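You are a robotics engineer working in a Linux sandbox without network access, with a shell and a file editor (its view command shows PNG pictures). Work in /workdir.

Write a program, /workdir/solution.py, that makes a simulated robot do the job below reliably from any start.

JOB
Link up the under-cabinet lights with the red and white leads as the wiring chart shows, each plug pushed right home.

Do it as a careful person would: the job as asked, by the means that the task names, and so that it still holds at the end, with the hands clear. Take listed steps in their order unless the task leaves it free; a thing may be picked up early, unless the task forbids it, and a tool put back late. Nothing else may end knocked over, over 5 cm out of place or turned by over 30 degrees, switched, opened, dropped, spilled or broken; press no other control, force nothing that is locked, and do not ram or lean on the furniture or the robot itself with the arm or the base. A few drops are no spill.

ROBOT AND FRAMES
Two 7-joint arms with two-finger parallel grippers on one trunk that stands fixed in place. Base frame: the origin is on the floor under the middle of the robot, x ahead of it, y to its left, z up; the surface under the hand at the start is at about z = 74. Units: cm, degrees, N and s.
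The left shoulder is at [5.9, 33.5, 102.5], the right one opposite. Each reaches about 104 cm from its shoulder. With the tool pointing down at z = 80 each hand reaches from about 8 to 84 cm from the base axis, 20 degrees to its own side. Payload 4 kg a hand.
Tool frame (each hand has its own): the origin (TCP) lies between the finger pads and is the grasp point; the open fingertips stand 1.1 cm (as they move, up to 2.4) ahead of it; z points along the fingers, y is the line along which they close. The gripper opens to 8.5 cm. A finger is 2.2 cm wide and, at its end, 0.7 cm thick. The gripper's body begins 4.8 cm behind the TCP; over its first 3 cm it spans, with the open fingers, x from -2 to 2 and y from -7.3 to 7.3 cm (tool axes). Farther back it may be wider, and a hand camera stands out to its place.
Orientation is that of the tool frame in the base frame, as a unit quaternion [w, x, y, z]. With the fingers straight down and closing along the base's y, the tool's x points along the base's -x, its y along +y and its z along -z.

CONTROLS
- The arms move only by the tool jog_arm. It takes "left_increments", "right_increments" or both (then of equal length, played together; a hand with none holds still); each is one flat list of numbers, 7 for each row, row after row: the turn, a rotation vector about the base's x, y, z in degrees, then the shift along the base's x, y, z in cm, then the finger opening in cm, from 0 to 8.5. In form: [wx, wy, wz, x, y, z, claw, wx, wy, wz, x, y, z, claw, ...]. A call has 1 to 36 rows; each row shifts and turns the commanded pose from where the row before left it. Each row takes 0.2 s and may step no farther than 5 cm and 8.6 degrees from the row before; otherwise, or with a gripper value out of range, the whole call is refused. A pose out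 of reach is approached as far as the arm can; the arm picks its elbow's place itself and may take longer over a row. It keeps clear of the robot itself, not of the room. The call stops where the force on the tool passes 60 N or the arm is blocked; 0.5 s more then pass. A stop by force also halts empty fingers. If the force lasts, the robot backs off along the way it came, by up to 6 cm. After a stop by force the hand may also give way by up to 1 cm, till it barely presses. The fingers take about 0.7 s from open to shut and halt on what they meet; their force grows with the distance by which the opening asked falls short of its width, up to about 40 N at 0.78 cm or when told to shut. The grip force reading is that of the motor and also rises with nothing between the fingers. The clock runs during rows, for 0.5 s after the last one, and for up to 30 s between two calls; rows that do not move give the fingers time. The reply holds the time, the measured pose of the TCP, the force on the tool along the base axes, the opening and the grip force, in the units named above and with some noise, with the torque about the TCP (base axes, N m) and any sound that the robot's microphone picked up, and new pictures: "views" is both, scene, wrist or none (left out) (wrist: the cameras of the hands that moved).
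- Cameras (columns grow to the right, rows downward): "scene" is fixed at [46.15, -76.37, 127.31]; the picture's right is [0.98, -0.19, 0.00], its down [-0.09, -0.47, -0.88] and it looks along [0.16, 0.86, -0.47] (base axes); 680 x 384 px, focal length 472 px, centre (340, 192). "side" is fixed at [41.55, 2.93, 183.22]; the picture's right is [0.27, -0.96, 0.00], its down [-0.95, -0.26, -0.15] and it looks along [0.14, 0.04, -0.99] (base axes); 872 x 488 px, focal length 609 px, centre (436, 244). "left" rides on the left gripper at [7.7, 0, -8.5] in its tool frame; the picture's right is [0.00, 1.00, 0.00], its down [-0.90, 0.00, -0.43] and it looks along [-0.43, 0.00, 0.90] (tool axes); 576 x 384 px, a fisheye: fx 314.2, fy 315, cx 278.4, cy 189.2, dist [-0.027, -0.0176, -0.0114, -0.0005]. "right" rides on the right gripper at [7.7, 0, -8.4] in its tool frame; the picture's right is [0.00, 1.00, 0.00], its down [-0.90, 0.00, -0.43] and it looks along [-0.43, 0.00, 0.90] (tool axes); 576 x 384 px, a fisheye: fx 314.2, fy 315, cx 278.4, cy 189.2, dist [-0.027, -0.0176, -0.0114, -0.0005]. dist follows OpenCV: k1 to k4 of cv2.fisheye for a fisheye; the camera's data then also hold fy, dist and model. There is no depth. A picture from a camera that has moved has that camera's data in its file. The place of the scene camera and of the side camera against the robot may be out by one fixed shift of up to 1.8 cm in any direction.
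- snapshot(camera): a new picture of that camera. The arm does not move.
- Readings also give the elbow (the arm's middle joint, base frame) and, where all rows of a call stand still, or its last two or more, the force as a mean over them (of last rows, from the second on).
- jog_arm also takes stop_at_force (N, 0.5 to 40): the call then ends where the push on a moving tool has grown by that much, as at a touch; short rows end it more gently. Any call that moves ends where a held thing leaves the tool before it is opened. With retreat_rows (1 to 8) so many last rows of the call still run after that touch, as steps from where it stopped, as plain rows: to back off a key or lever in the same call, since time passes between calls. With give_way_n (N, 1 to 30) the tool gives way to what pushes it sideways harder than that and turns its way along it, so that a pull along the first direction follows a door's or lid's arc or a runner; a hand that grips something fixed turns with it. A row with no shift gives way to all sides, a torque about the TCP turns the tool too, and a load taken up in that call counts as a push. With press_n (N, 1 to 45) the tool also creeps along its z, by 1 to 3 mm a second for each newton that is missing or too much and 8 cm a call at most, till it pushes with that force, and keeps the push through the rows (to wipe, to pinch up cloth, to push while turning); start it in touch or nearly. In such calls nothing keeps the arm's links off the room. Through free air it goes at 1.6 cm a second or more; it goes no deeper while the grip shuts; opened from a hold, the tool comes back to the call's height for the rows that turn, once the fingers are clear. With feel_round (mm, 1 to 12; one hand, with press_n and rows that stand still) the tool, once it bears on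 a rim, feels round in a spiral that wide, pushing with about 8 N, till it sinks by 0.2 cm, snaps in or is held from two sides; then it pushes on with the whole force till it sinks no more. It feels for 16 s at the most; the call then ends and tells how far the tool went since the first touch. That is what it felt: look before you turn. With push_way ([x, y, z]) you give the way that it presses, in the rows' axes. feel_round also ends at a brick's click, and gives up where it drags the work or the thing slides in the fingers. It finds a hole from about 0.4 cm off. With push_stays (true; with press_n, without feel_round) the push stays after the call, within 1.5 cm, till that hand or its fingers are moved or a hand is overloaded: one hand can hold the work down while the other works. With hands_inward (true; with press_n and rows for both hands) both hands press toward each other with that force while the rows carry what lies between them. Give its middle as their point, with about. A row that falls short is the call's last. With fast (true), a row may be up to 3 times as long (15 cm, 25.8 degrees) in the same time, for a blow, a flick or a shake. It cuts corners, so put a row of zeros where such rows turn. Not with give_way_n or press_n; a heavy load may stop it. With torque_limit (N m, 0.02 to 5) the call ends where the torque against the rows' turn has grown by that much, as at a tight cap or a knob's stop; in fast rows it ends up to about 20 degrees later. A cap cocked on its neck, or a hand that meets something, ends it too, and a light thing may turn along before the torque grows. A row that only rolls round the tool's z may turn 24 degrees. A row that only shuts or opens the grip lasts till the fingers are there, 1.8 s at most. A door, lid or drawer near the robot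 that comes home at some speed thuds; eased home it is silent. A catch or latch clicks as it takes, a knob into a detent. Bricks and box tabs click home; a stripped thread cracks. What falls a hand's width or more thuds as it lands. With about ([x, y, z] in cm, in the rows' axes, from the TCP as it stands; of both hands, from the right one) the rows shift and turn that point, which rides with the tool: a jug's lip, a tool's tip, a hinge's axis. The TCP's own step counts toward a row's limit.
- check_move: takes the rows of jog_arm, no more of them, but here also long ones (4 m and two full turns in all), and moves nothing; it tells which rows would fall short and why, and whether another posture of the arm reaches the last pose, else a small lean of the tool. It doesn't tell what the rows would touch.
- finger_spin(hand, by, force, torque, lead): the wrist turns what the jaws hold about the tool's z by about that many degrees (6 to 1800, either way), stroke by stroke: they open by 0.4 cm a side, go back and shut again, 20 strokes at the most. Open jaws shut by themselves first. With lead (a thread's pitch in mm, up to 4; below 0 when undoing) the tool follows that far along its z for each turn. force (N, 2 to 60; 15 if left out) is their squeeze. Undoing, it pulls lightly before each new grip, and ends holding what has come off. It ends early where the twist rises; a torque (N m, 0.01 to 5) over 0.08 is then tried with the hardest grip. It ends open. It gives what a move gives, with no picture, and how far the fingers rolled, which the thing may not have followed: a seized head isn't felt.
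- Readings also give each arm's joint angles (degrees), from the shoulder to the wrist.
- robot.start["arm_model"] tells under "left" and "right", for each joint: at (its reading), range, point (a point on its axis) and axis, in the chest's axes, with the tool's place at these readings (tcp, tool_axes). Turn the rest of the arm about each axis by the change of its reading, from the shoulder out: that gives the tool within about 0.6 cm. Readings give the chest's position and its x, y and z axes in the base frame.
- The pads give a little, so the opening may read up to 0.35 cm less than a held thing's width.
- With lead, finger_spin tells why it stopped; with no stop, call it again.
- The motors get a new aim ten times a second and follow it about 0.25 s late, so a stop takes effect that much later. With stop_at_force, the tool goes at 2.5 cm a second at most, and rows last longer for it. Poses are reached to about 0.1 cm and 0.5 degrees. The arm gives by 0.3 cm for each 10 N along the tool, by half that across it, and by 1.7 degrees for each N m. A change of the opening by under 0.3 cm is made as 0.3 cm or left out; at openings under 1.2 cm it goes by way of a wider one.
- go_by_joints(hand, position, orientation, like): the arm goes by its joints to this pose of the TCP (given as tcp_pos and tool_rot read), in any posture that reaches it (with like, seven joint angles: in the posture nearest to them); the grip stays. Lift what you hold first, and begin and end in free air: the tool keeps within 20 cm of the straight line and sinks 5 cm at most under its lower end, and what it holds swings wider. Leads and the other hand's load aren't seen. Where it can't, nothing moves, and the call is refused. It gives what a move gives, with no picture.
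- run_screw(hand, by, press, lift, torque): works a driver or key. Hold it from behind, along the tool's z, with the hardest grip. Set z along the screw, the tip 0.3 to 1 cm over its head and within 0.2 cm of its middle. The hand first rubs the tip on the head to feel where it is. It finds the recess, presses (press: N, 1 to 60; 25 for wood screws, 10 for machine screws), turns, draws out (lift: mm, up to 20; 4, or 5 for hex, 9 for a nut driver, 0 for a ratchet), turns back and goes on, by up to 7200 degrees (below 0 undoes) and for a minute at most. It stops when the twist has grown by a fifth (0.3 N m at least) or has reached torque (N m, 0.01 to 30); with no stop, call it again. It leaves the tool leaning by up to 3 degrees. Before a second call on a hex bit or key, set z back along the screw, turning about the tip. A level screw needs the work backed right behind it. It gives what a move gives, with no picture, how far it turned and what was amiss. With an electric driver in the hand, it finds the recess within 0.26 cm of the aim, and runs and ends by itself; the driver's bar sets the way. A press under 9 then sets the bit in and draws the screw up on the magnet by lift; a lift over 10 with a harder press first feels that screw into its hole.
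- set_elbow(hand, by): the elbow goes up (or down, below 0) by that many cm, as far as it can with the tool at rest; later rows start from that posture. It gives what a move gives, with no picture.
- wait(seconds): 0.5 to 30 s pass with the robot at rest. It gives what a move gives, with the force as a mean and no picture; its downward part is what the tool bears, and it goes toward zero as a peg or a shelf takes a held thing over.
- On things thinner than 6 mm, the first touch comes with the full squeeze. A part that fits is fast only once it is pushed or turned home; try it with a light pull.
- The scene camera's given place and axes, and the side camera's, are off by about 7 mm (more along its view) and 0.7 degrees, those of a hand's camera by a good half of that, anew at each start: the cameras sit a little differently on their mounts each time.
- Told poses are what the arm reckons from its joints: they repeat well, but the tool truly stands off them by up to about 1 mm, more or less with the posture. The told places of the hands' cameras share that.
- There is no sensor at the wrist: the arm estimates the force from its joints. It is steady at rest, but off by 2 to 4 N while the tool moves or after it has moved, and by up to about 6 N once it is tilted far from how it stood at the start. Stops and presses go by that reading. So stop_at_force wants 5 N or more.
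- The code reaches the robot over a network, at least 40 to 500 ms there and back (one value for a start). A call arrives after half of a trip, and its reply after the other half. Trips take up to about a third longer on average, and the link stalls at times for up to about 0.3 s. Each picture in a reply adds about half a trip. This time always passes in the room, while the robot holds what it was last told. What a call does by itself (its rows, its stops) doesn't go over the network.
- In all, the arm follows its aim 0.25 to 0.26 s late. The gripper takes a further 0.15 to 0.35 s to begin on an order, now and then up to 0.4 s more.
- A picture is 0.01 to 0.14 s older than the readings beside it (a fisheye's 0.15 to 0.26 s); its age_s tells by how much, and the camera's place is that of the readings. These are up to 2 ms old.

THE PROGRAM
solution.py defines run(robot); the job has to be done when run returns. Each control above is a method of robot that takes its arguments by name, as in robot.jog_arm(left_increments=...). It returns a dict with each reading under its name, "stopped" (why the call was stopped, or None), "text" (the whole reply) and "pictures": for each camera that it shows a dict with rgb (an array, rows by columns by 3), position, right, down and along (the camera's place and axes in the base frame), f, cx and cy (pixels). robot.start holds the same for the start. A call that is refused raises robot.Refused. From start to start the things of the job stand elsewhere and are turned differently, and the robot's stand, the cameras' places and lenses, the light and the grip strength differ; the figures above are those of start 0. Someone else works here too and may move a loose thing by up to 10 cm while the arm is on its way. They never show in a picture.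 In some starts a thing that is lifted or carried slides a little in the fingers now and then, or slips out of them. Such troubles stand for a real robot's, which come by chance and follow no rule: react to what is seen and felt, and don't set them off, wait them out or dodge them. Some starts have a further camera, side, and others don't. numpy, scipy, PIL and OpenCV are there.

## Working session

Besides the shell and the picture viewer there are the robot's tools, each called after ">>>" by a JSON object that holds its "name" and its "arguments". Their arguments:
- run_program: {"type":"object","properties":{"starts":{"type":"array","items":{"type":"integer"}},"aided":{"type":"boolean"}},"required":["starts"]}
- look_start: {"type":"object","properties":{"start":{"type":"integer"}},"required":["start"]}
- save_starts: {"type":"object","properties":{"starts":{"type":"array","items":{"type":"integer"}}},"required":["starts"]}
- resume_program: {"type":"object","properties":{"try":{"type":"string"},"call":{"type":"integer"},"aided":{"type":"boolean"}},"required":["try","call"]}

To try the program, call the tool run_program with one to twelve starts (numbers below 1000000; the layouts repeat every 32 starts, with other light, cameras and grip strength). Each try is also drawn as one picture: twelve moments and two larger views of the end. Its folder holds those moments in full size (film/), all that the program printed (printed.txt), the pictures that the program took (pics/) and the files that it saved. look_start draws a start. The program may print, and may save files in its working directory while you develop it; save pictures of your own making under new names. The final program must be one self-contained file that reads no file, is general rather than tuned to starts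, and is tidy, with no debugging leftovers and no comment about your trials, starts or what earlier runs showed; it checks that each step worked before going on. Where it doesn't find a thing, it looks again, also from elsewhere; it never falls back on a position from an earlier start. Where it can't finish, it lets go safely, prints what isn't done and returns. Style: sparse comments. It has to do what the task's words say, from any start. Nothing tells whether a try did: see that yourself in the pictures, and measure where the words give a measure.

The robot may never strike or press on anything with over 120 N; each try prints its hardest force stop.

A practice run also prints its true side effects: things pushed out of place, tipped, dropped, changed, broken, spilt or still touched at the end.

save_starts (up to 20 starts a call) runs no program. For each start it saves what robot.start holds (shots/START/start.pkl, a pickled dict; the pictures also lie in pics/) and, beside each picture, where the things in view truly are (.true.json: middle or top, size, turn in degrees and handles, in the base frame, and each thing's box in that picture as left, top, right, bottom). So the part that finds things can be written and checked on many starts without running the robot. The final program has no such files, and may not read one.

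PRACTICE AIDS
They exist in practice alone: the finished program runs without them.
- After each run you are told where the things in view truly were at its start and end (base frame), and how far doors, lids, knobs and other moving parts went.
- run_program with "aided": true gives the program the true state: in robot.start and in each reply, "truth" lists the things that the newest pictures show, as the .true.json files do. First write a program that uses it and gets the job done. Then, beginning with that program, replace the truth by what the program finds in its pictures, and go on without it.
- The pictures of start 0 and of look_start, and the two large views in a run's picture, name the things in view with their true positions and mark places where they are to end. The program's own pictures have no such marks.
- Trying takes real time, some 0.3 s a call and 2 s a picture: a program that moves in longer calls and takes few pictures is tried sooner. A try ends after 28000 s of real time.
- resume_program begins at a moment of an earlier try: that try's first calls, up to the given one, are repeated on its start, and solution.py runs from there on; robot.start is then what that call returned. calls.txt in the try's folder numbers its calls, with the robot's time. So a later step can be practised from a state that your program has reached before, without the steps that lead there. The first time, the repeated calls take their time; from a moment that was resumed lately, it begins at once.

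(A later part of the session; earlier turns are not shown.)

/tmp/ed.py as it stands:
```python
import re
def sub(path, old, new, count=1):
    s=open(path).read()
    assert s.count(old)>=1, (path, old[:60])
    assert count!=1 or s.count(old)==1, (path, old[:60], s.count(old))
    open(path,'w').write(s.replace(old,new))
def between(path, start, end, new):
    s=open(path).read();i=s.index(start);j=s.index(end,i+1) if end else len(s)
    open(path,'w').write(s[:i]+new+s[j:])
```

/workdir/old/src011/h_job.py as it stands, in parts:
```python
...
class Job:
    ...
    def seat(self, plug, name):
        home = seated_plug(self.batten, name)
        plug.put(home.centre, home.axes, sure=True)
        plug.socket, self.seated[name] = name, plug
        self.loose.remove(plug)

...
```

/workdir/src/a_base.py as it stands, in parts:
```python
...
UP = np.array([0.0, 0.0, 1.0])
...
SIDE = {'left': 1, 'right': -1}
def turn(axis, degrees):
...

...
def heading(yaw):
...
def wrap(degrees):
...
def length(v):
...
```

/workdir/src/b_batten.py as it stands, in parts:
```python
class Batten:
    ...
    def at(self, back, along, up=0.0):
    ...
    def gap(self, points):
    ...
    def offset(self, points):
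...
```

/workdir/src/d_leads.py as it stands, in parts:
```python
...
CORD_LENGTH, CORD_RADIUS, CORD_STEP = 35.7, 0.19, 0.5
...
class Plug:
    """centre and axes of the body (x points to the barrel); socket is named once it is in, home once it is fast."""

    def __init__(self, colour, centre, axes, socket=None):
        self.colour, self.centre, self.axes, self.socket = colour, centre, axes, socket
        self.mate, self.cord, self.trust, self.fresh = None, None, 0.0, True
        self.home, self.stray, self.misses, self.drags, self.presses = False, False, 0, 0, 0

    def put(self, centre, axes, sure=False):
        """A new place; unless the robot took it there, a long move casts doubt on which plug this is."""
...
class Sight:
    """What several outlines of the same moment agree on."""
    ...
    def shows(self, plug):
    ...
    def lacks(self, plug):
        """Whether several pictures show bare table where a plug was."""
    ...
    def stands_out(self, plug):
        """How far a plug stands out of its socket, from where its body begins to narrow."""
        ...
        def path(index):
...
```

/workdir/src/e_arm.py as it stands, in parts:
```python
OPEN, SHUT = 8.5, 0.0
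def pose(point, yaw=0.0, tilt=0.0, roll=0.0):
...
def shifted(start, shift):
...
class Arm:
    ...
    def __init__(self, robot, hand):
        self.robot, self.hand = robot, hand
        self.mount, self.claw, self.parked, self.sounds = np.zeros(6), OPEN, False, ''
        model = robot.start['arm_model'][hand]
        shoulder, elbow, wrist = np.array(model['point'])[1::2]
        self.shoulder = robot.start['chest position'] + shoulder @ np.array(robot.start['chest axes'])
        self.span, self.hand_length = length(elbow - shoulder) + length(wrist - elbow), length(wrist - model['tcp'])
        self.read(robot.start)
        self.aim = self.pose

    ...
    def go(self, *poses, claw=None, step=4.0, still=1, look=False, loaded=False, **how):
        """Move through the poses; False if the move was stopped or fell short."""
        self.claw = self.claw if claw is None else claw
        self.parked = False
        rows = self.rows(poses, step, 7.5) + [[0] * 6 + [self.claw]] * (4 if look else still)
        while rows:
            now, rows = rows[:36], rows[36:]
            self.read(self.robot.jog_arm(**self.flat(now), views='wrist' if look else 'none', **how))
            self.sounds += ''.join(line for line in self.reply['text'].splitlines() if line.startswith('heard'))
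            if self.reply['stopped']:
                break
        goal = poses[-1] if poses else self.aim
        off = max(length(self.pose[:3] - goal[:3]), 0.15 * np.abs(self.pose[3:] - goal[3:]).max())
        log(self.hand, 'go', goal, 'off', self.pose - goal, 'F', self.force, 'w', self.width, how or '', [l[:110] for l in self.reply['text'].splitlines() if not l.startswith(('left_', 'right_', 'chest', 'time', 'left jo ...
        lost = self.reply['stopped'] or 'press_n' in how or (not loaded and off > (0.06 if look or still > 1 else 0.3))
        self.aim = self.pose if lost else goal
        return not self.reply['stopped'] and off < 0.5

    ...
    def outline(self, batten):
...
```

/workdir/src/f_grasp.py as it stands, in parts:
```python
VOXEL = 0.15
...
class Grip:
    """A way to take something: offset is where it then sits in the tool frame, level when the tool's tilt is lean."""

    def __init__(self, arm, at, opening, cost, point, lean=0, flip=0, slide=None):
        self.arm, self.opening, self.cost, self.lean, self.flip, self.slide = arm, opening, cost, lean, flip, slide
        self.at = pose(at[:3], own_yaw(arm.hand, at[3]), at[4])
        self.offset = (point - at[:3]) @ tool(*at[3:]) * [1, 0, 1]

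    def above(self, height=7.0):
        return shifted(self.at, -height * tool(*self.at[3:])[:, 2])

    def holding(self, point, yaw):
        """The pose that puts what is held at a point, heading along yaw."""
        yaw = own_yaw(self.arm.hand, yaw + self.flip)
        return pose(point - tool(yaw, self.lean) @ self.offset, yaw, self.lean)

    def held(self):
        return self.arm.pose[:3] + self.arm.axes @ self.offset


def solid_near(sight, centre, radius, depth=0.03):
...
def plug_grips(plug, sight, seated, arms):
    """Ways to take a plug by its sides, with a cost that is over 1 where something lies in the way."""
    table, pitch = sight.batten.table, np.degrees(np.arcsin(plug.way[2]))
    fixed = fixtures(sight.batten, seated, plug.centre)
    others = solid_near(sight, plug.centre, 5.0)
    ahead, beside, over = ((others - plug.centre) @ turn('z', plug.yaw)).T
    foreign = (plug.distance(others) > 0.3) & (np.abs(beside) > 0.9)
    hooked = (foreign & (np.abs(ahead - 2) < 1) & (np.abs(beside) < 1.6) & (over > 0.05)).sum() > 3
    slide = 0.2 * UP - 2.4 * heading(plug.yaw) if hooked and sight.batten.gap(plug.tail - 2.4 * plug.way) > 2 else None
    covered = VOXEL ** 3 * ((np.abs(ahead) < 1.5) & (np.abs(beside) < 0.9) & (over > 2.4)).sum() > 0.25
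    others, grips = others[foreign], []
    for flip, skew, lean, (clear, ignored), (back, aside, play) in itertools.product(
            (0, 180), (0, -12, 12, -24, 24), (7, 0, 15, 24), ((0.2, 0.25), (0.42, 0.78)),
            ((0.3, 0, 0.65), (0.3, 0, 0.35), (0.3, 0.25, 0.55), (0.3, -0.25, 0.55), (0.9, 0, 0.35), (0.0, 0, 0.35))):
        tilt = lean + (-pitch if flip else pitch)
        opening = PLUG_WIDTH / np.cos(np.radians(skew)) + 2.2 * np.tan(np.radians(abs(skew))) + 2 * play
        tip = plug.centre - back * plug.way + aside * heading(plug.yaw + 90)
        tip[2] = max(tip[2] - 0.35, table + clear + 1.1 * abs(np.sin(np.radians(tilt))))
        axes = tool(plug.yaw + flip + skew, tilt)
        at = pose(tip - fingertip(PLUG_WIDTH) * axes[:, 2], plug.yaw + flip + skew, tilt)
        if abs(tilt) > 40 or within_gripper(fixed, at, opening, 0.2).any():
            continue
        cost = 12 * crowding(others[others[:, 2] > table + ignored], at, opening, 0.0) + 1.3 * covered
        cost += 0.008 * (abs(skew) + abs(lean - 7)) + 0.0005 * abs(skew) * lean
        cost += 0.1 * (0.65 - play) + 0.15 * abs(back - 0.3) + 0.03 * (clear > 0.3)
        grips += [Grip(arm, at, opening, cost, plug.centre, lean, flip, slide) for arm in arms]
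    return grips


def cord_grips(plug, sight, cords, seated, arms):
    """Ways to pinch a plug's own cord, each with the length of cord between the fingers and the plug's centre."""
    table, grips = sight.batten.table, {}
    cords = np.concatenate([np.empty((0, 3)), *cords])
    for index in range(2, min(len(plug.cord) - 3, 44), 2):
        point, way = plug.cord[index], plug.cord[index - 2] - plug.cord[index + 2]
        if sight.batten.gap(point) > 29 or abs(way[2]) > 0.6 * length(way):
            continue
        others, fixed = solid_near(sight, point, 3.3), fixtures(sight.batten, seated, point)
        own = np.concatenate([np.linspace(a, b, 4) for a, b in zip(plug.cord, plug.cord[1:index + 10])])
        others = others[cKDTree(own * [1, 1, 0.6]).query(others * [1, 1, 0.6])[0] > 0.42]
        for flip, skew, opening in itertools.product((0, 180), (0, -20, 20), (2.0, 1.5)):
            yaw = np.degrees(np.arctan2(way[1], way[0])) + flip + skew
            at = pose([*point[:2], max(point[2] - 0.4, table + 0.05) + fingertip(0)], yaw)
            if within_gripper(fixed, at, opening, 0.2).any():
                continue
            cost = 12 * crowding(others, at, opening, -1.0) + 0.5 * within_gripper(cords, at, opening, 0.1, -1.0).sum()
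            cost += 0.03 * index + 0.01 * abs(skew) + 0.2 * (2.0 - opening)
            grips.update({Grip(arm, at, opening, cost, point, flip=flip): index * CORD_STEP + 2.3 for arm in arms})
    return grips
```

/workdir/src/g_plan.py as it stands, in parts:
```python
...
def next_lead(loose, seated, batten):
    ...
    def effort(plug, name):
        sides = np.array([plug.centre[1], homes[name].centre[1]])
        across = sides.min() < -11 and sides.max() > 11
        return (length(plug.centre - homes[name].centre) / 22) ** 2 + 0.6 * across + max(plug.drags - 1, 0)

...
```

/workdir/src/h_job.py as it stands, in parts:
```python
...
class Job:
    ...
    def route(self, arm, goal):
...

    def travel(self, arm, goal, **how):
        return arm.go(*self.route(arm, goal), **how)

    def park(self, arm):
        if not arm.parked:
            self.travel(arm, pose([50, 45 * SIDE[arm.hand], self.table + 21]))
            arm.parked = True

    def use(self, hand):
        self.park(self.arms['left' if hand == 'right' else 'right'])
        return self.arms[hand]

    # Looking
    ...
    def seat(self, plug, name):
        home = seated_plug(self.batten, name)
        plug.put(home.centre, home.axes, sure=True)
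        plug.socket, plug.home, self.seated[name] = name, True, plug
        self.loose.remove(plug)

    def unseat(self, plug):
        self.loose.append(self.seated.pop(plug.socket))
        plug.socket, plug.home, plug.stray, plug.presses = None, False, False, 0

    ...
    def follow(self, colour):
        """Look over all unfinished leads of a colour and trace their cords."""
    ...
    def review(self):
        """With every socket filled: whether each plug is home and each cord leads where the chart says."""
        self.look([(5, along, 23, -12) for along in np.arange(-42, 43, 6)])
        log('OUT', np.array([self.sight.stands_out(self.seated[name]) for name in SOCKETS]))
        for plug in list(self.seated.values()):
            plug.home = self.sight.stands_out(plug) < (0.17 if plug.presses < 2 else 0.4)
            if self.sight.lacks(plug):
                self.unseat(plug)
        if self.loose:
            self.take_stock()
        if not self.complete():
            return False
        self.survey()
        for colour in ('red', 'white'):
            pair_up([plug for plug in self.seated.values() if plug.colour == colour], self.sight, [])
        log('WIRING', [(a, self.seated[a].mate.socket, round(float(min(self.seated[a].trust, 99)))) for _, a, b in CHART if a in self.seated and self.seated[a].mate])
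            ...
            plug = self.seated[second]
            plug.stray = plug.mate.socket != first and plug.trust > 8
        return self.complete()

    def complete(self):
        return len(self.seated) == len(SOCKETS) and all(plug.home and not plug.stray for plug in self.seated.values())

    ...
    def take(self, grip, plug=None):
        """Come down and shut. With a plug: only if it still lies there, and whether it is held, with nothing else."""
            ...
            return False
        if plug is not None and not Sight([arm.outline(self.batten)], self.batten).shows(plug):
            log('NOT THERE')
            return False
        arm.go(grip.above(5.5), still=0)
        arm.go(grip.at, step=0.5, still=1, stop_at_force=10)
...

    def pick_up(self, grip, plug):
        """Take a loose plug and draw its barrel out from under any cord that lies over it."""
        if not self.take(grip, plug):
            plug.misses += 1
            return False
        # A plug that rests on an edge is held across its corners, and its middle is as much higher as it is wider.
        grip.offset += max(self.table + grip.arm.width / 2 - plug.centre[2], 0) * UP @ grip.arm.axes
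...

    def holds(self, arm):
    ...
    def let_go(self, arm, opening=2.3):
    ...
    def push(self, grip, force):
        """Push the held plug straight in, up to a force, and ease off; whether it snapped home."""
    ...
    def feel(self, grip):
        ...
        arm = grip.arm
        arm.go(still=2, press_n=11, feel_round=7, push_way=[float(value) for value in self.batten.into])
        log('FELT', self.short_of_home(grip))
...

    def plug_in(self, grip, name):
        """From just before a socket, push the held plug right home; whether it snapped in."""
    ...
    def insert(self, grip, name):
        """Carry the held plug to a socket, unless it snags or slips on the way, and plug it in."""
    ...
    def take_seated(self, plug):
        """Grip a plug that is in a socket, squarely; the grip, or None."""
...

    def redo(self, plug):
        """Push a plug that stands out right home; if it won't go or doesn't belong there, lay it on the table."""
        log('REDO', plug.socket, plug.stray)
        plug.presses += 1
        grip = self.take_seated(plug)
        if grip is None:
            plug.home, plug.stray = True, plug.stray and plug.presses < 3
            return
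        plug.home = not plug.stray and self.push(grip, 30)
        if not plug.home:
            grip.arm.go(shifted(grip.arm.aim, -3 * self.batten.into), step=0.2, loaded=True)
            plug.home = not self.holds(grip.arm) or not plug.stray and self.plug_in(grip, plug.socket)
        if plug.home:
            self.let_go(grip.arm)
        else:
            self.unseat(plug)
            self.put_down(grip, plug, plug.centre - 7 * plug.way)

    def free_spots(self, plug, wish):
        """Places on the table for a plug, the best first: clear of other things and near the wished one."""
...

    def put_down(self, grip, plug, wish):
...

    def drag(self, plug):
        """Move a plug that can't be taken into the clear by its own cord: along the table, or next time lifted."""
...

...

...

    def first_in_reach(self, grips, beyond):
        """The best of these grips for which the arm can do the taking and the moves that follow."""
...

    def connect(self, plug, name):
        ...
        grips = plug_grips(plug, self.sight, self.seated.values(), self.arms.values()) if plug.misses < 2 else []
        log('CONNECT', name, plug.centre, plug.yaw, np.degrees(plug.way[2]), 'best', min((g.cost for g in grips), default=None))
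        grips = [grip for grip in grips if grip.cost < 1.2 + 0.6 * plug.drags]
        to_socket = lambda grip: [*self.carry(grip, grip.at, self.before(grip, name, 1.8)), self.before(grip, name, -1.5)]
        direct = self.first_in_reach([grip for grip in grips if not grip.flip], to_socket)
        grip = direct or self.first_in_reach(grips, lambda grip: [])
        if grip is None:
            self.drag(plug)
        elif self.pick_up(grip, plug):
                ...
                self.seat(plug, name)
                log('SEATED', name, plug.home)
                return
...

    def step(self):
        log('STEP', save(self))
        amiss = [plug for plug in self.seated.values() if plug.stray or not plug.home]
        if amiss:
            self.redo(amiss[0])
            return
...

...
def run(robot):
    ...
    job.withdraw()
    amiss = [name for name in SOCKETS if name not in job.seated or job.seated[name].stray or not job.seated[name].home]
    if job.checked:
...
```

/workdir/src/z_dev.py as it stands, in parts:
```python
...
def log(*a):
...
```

View /workdir/v/a.png

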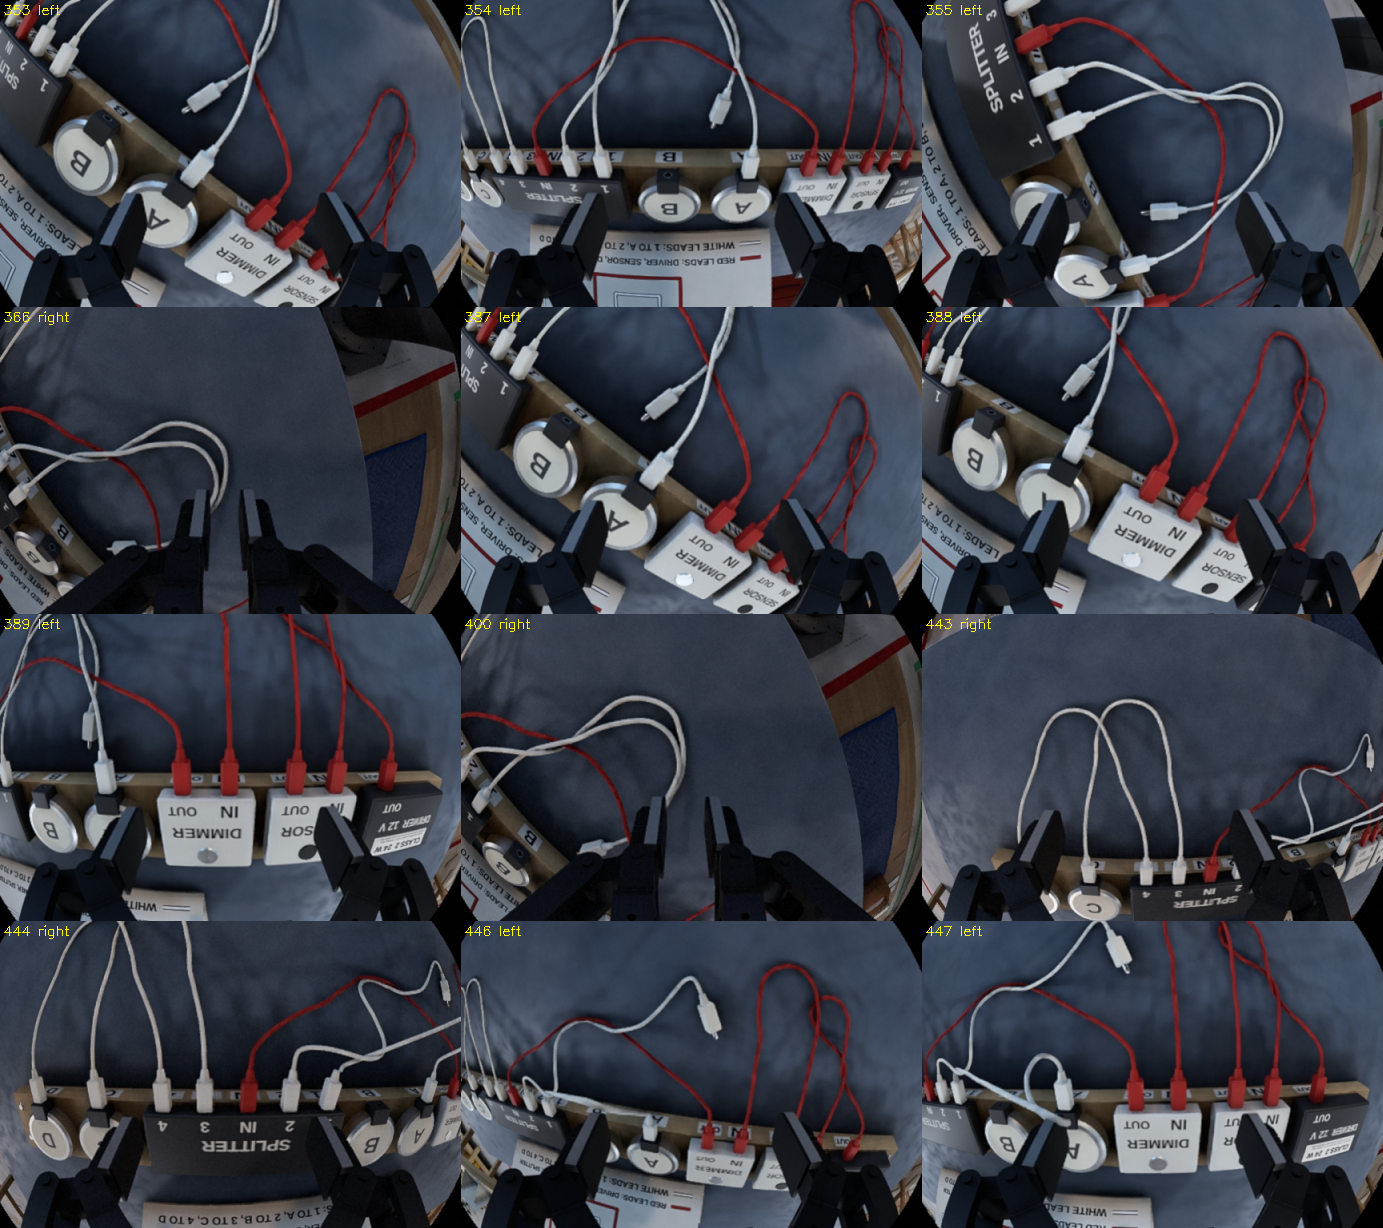

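```bash
cd /workdir
cat > /tmp/e3.py <<'E'
import sys;sys.path.insert(0,'/tmp')
from ed import *
H='src/h_job.py';F='src/f_grasp.py';D='src/d_leads.py';A='src/e_arm.py';G='src/g_plan.py'
sub(D,'''socket is named once it is in, home once it is fast."""''','''once it is in, socket is named, and any fault."""''')
sub(D,"self.home, self.stray, self.misses, self.drags, self.presses = False, False, 0, 0, 0","self.fault, self.misses, self.nudges, self.drags, self.presses = None, 0, 0, 0, 0")
sub(G,"max(plug.drags - 1, 0)","max(plug.nudges + plug.drags - 1, 0)")
sub(A,"self.mount, self.claw, self.parked, self.sounds = np.zeros(6), OPEN, False, ''","self.mount, self.claw, self.parked, self.tugged, self.sounds = np.zeros(6), OPEN, False, False, ''")
sub(A,"""        lost = self.reply['stopped']""","""        self.tugged |= not loaded and bool(self.reply['stopped'] or length(self.force) > 9)
        lost = self.reply['stopped']""")
sub(F,"""    covered = VOXEL ** 3 * ((np.abs(ahead) < 1.5) & (np.abs(beside) < 0.9) & (over > 2.4)).sum() > 0.25
""","""    overhead = (np.abs(ahead) < 3) & (np.abs(beside) < 0.9) & (over > np.where(np.abs(ahead) < 1.5, 2.4, 1.4))
    covered = VOXEL ** 3 * overhead.sum() > 0.3
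""")
sub(F," + 1.3 * covered","")
sub(F,"Grip(arm, at, opening, cost, plug.centre, lean, flip, slide)","Grip(arm, at, opening, cost, plug.centre, lean, flip, slide, covered)")
sub(F,'''    """A way to take something: offset is where it then sits in the tool frame, level when the tool's tilt is lean."""

    def __init__(self, arm, at, opening, cost, point, lean=0, flip=0, slide=None):
        self.arm, self.opening, self.cost, self.lean, self.flip, self.slide = arm, opening, cost, lean, flip, slide
''','''    """A way to take something: offset is where it then sits in the tool frame, level when the tool's tilt is lean.

    slide draws a barrel out from under a cord; covered means that a cord overhead would come between the fingers.
    """

    def __init__(self, arm, at, opening, cost, point, lean=0, flip=0, slide=None, covered=False):
        self.arm, self.opening, self.cost, self.lean, self.flip = arm, opening, cost, lean, flip
        self.slide, self.covered = slide, covered
''')
sub(F,"def cord_grips(",'''def clear_shift(plug, sight):
    """A short shift along the table that takes a plug out from among the things round it."""
    others = solid_near(sight, plug.centre, 9.5)
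    ahead, beside, over = ((others - plug.centre) @ turn('z', plug.yaw)).T
    foreign = (np.abs(beside) > 0.9) | (np.abs(ahead) > 4.5) | (over > np.where(np.abs(ahead) < 1.5, 2.4, 1.4))
    ahead, beside, low = ahead[foreign], beside[foreign], over[foreign] < 0.7
    costs = {}
    for forward, aside in itertools.product(np.arange(-6, 2.1, 0.5), np.arange(-6, 6.1, 0.5)):
        shift = turn('z', plug.yaw) @ [forward, aside, 0]
        if length(shift) > 2.4 and 4.5 < sight.batten.gap(plug.centre + shift) < 26:
            near = lambda part, room: (np.abs(ahead - part * forward) < room) & (np.abs(beside - part * aside) < room)
            met = near(1, 2.4).sum() + 0.3 * near(1, 3.2).sum() + (low & near(0.5, 1.6)).sum()
            costs[tuple(shift)] = VOXEL ** 3 * met + 0.06 * length(shift)
    return np.array(min(costs, key=costs.get, default=-4 * sight.batten.into))


def cord_grips(''')
sub(H,'''    def travel(self, arm, goal, **how):
        return arm.go(*self.route(arm, goal), **how)
''','''    def travel(self, arm, goal, **how):
        """Go over the leads to a pose. If a cord has caught on the fingers, give it slack, shake it off and go on."""
        for _ in range(3):
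            start = shifted(arm.aim, max(self.table + 11 - arm.aim[2], 0) * UP)
            arrived = arm.go(*self.route(arm, goal), **how)
            if not arm.reply['stopped']:
                break
            log('UNHOOK')
            slack = pose(self.batten.at(7, self.batten.offset(start[:3]), 7) if self.batten else start[:3])
            arm.go(*(pose(slack[:3], yaw * SIDE[arm.hand], 0, roll) for yaw, roll in ((0, 20), (60, 0), (0, -20), (0, 0))), claw=OPEN)
        return arrived
''')
sub(H,"plug.socket, plug.home, self.seated[name] = name, True, plug","plug.socket, self.seated[name] = name, plug")
sub(H,"plug.socket, plug.home, plug.stray, plug.presses = None, False, False, 0","plug.socket, plug.fault, plug.presses = None, None, 0")
sub(H,"""            plug.home = self.sight.stands_out(plug) < (0.17 if plug.presses < 2 else 0.4)
            if self.sight.lacks(plug):
                self.unseat(plug)
""","""            if self.sight.lacks(plug):
                self.unseat(plug)
            elif self.sight.stands_out(plug) > (0.17 if plug.presses < 2 else 0.4):
                plug.fault = 'out'
""")
sub(H,"""            plug.stray = plug.mate.socket != first and plug.trust > 8
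""","""            plug.fault = 'stray' if plug.mate.socket != first and plug.trust > 8 else None
""")
sub(H,"all(plug.home and not plug.stray for plug in self.seated.values())","not any(plug.fault for plug in self.seated.values())")
between(H,"    def redo(self, plug):","    def free_spots",'''    def redo(self, plug):
        """Push a plug that was tugged at or stands out right home; lay it down if it won't go or doesn't belong there."""
        log('REDO', plug.socket, plug.fault)
        fault, plug.fault = plug.fault, None
        plug.presses += fault == 'out'
        grip = self.take_seated(plug)
        if grip is None:
            return
        home = fault != 'stray' and (self.push(grip, 25) or fault == 'tugged')
        if not home:
            grip.arm.go(shifted(grip.arm.aim, -3 * self.batten.into), step=0.2, loaded=True)
            home = not self.holds(grip.arm) or fault == 'out' and self.plug_in(grip, plug.socket)
        if home:
            self.let_go(grip.arm)
        else:
            self.unseat(plug)
            self.put_down(grip, plug, plug.centre - 7 * plug.way)

''')
between(H,"    def drag(self, plug):","    def first_in_reach",'''    def nudge(self, plug, grips):
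        """Take a plug and slide it into the clear, without lifting it against the cords above it."""
        plug.nudges += 1
        shift = clear_shift(plug, self.sight)
        slide = lambda grip: [shifted(grip.at, 0.3 * UP), shifted(grip.at, shift + 0.3 * UP), shifted(grip.at, shift)]
        grip = self.first_in_reach(grips, slide)
        log('NUDGE', plug.centre, shift, grip and grip.cost)
        if grip is not None and self.take(grip, plug):
            grip.arm.go(*slide(grip), step=0.4, stop_at_force=9)
            plug.put(grip.held(), plug.axes, sure=True)
            self.let_go(grip.arm, 2.6)

    def drag(self, plug, trails):
        """Move a plug into the clear by its own cord: along the table, or the next time lifted."""
        plug.drags, plug.misses = plug.drags + 1, 0
        way = heading(plug.yaw)
        shifts = (self.free_spots(plug, plug.centre - 5 * way) - plug.centre) * [1, 1, 0]
        fitting = (length(shifts) > 3.5) & (-shifts @ way > 0.45 * length(shifts))
        shift = shifts[fitting][0] if fitting.any() else -4 * way

        def pull(grip):
            end = plug.centre + shift * (1 + trails[grip] / length(shift))
            if plug.mate.socket:
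                out = end - plug.mate.tail
                end = plug.mate.tail + out * min((CORD_LENGTH - trails[grip] - 2) / length(out), 1)
            goal = grip.holding(np.r_[end[:2], self.table + 0.8], np.degrees(np.arctan2(-shift[1], -shift[0])))
            goal[3] = grip.at[3] + np.clip(wrap(goal[3] - grip.at[3]), -30, 30)
            lift = 0.8 if plug.drags % 2 else min(trails[grip] + 1, 9)
            back = shifted(grip.at, lift * UP - 2.5 * heading(grip.at[3] - grip.flip))
            return [shifted(grip.at, 0.6 * UP), back, shifted(goal, max(lift, 2) * UP - 0.4 * lift * shift / length(shift)), goal]

        grip = self.first_in_reach(trails, pull)
        log('DRAG', plug.centre, shift, grip and grip.cost, trails.get(grip))
        if grip is not None and self.take(grip):
            grip.arm.go(*pull(grip), step=0.5, stop_at_force=10)
            self.let_go(grip.arm, 2.0)
            plug.put(plug.centre + shift, plug.axes, sure=True)

    def free(self, plug, grips):
        """Get a crowded plug clear, by its body or by its cord, whichever is easier to get at and less tried."""
        by_body = min((grip.cost for grip in grips), default=np.inf) + plug.nudges
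        if by_body > 1.2:
            self.follow(plug.colour)
            if plug not in self.loose:
                return
            cords = [other.cord for other in self.loose if other.cord is not None and plug not in (other, other.mate)]
            trails = {} if plug.cord is None else cord_grips(plug, self.sight, cords, self.seated.values(), self.arms.values())
            by_cord = min((grip.cost for grip in trails), default=np.inf) + plug.drags + 0.8
            log('by body', by_body, 'by cord', by_cord)
            if by_cord <= by_body:
                return self.drag(plug, trails)
        self.nudge(plug, grips)

''')
sub(H,"""        grips = [grip for grip in grips if grip.cost < 1.2 + 0.6 * plug.drags]
""","""        clear = [grip for grip in grips if grip.cost + 2 * grip.covered < 1.2 + 0.5 * max(plug.nudges + plug.drags - 2, 0)]
""")
sub(H,"[grip for grip in grips if not grip.flip]","[grip for grip in clear if not grip.flip]")
sub(H,"""self.first_in_reach(grips, lambda grip: [])
        if grip is None:
            self.drag(plug)""","""self.first_in_reach(clear, lambda grip: [])
        if grip is None:
            self.free(plug, grips)""")
sub(H,"default=None))\n        clear","default=None), 'covered' if grips and grips[0].covered else '')\n        clear")
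sub(H,"log('SEATED', name, plug.home)","log('SEATED', name, True)")
sub(H,"""        if not self.take(grip, plug):
            plug.misses += 1
            return False
""","""        if not self.take(grip, plug):
            return False
""")
sub(H,"""        if plug is not None and not Sight([arm.outline(self.batten)], self.batten).shows(plug):
            log('NOT THERE')
            return False
""","""        if plug is not None:
            plug.misses += 1
            if not Sight([arm.outline(self.batten)], self.batten).shows(plug):
                log('NOT THERE')
                return False
""")
sub(H,"""        amiss = [plug for plug in self.seated.values() if plug.stray or not plug.home]
        if amiss:
""","""        if any(arm.tugged for arm in self.arms.values()):
            log('TUGGED')
            for plug in self.seated.values():
                plug.fault = plug.fault or 'tugged'
        for arm in self.arms.values():
            arm.tugged = False
        amiss = [plug for plug in self.seated.values() if plug.fault and (plug.fault != 'tugged' or not self.loose)]
        if amiss:
""")
sub(H,"name not in job.seated or job.seated[name].stray or not job.seated[name].home]","name not in job.seated or job.seated[name].fault]")
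sub(H,"arm.go(still=2, press_n=11,","arm.go(still=2, loaded=True, press_n=11,")
E
python /tmp/e3.py && ./build.sh dev && for d in runs/015* runs/011_start{38,40,41,44,47,48}; do python - $d <<'P'
import sys,re,numpy as np
o=[]
for l in open(sys.argv[1]+'/log.txt'):
    m=re.search(r'^\[(\d+).* F (\[.*?\]) w (\S+) ?(.*)',l)
    if not m or re.search(r"force': (9|18|30|40)\}|press_n",l): continue
    F=np.linalg.norm(eval(m.group(2)))
    if F>7.5 or 'stopped' in l: o.append(f"{m.group(1)}:{F:.0f}:{m.group(3)}:{re.sub('[^0-9]','',m.group(4)[:22])}{'S' if 'stopped' in l else ''}")
print(sys.argv[1][5:],*o)
P
done
```

```text
1376 solution.py
015_start51 404:6:0.28:12S 442:19:3.11:5S 446:20:8.43:4S
015_start53
015_start55 240:5:0.28:12S
015_start56 311:6:0.24:12S
015_start57
015_start59
015_start60 140:10:1.27:
015_start61
015_start62
015_start69
011_start38 186:34:2.29: 187:32:2.29: 188:2:2.29:4S
011_start40
011_start41
011_start44 303:32:2.29: 304:32:2.24: 305:2:2.29:4S
011_start47 407:21:8.53:
011_start48 401:33:2.33: 402:30:2.27:
```

```bash
cd /workdir && wc -l src/*.py && cat build.sh ev.sh tweak.py resume.py
```

```text
  102 src/a_base.py
  117 src/b_batten.py
   55 src/c_sight.py
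  235 src/d_leads.py
   96 src/e_arm.py
  128 src/f_grasp.py
   95 src/g_plan.py
  505 src/h_job.py
   43 src/z_dev.py
 1376 total
#!/bin/bash
# build.sh dev | final
cd /workdir
if [ "$1" = final ]; then cat src/[a-h]_*.py | grep -v '^ *log(' | grep -v '^ *plug.cost = cost' > solution.py; else cat src/[a-h]_*.py $2 src/z_dev.py > solution.py; fi
python -m py_compile solution.py && wc -l solution.py
#!/bin/bash
# ev.sh RUN [starts]: compact event summary
r=$1; shift
for d in $(if [ $# = 0 ]; then ls -d runs/${r}_start*; else for s in "$@"; do echo runs/${r}_start$s; done; fi); do
python - $d <<'P'
import sys,re
L=open(sys.argv[1]+'/log.txt').read().split('\n');out=[]
for l in L:
    m=re.match(r'\[(\d+) \d+\] (.*)',l)
    if not m:
        if 'Error' in l: out.append(l)
        continue
    n,t=m.groups()
    if t.startswith('SEATED'): out.append('.' if 'True' in t else f'{n}:nosnap')
    elif re.match('DRAG|PUT|REDO|SNAG|PRESS|UNPLUG|UNSEATED|MISSED|NOT THERE|NO CORD|DROPPED|FELT',t): out.append(f' {n}:'+(t[:9] if t.startswith('FELT') else 'DRAG0' if t.startswith('DRAG') and t.endswith('None') else t.split(' [')[0].replace(' ','_'))+' ')
    elif 'TALLY' in t: out.append(f' {n}:T ')
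    elif 'heard: pop' in t: out.append(f' {n}:pop ')
    elif 'thud' in t: out.append(f' {n}:thud ')
    elif 'left the tool' in t: out.append(f' {n}:slip ')
    elif 'blocked' in t: out.append(f' {n}:blocked ')
    elif t.startswith('OUT'): v=eval(t[4:]);out.append(f' OUT {min(v)}..{max(v)}')
    elif t.startswith('WIRING'):
        v=eval(t[7:]);ok=[b for a,b,c in v]==['sensor IN','dimmer IN','splitter IN','light A','light B','light C','light D'];out.append(f' WIRING {"ok" if ok else v} {min(c for a,b,c in v)}')
print(sys.argv[1][5:],L[-2].split(']')[0]+']',re.sub(' +',' ',''.join(out)))
P
done


def tweak(job, name, n):
    global CHART, OTHER_END
    if name == '011_start40' and n < 100:
        errors = iter([(0, 0.35), (0.3, -0.3), (-0.2, 0.5), (0, -0.55), (0.45, 0), (0, 0.9), (0, 0), (0, 0)])
        insert, before = Job.insert, Job.before
        def bad(self, grip, name):
            e = next(errors); log('ERROR', e)
            grip.offset = grip.offset + np.array([0, -e[0], e[1]])
            return insert(self, grip, name)
        Job.insert = bad
        return 7
    if name == '011_start40':
        CHART = CHART[:3] + (('white', 'splitter 1', 'light B'), ('white', 'splitter 2', 'light A')) + CHART[5:]
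        OTHER_END = {a: b for _, *names in CHART for a, b in (names, names[::-1])}
        job.seated['dimmer IN'].home = False
        return 12
    return 20


import pickle as _p2, glob as _g2
def _entries(path):
    f = open(path, 'rb')
    while True:
        try: yield _p2.load(f)
        except EOFError: return
def restore(robot):
    for d in sorted(_g2.glob('/workdir/runs/*/jobs.pkl')):
        d = d[:-9]
        if '/runs/0' not in d: continue
        try: R = {e[0]: e[3] for e in _entries(d + '/rec.pkl')}
        except Exception: continue
        for n, rows, arms, bb, surveys in _entries(d + '/jobs.pkl'):
            r = R.get(n)
            if isinstance(r, dict) and abs(r.get('time', -9) - robot.start['time']) < 3 and all(np.allclose(r[h + '_tcp_pos'], robot.start[h + '_tcp_pos'], atol=0.3) for h in SIDE):
                robot.start = {**R[0], **robot.start}
                job = Job(robot); job.batten = Batten(*bb); job.table = job.batten.table; job.surveys = surveys
                plugs = [Plug(p['colour'], p['centre'], p['axes']) for p in rows]
                for p, row in zip(plugs, rows): p.__dict__.update(row); p.mate = None if row['mate'] is None else plugs[row['mate']]
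                job.loose = [p for p in plugs if not p.socket]; job.seated = {p.socket: p for p in plugs if p.socket}
                for h, a in arms.items(): job.arms[h].__dict__.update({k: a[k] for k in ('mount', 'claw', 'parked', 'aim')})
                return job, d.split('/')[-1], n
_fresh = run
def run(robot):
    if robot.start['time'] < 1: return _fresh(robot)
    job, name, n = restore(robot); log('RESUMED', name, n)
    steps = tweak(job, name, n)
    for _ in range(steps):
        if not job.checked: job.step()
    job.withdraw(); print('checked', job.checked)
```

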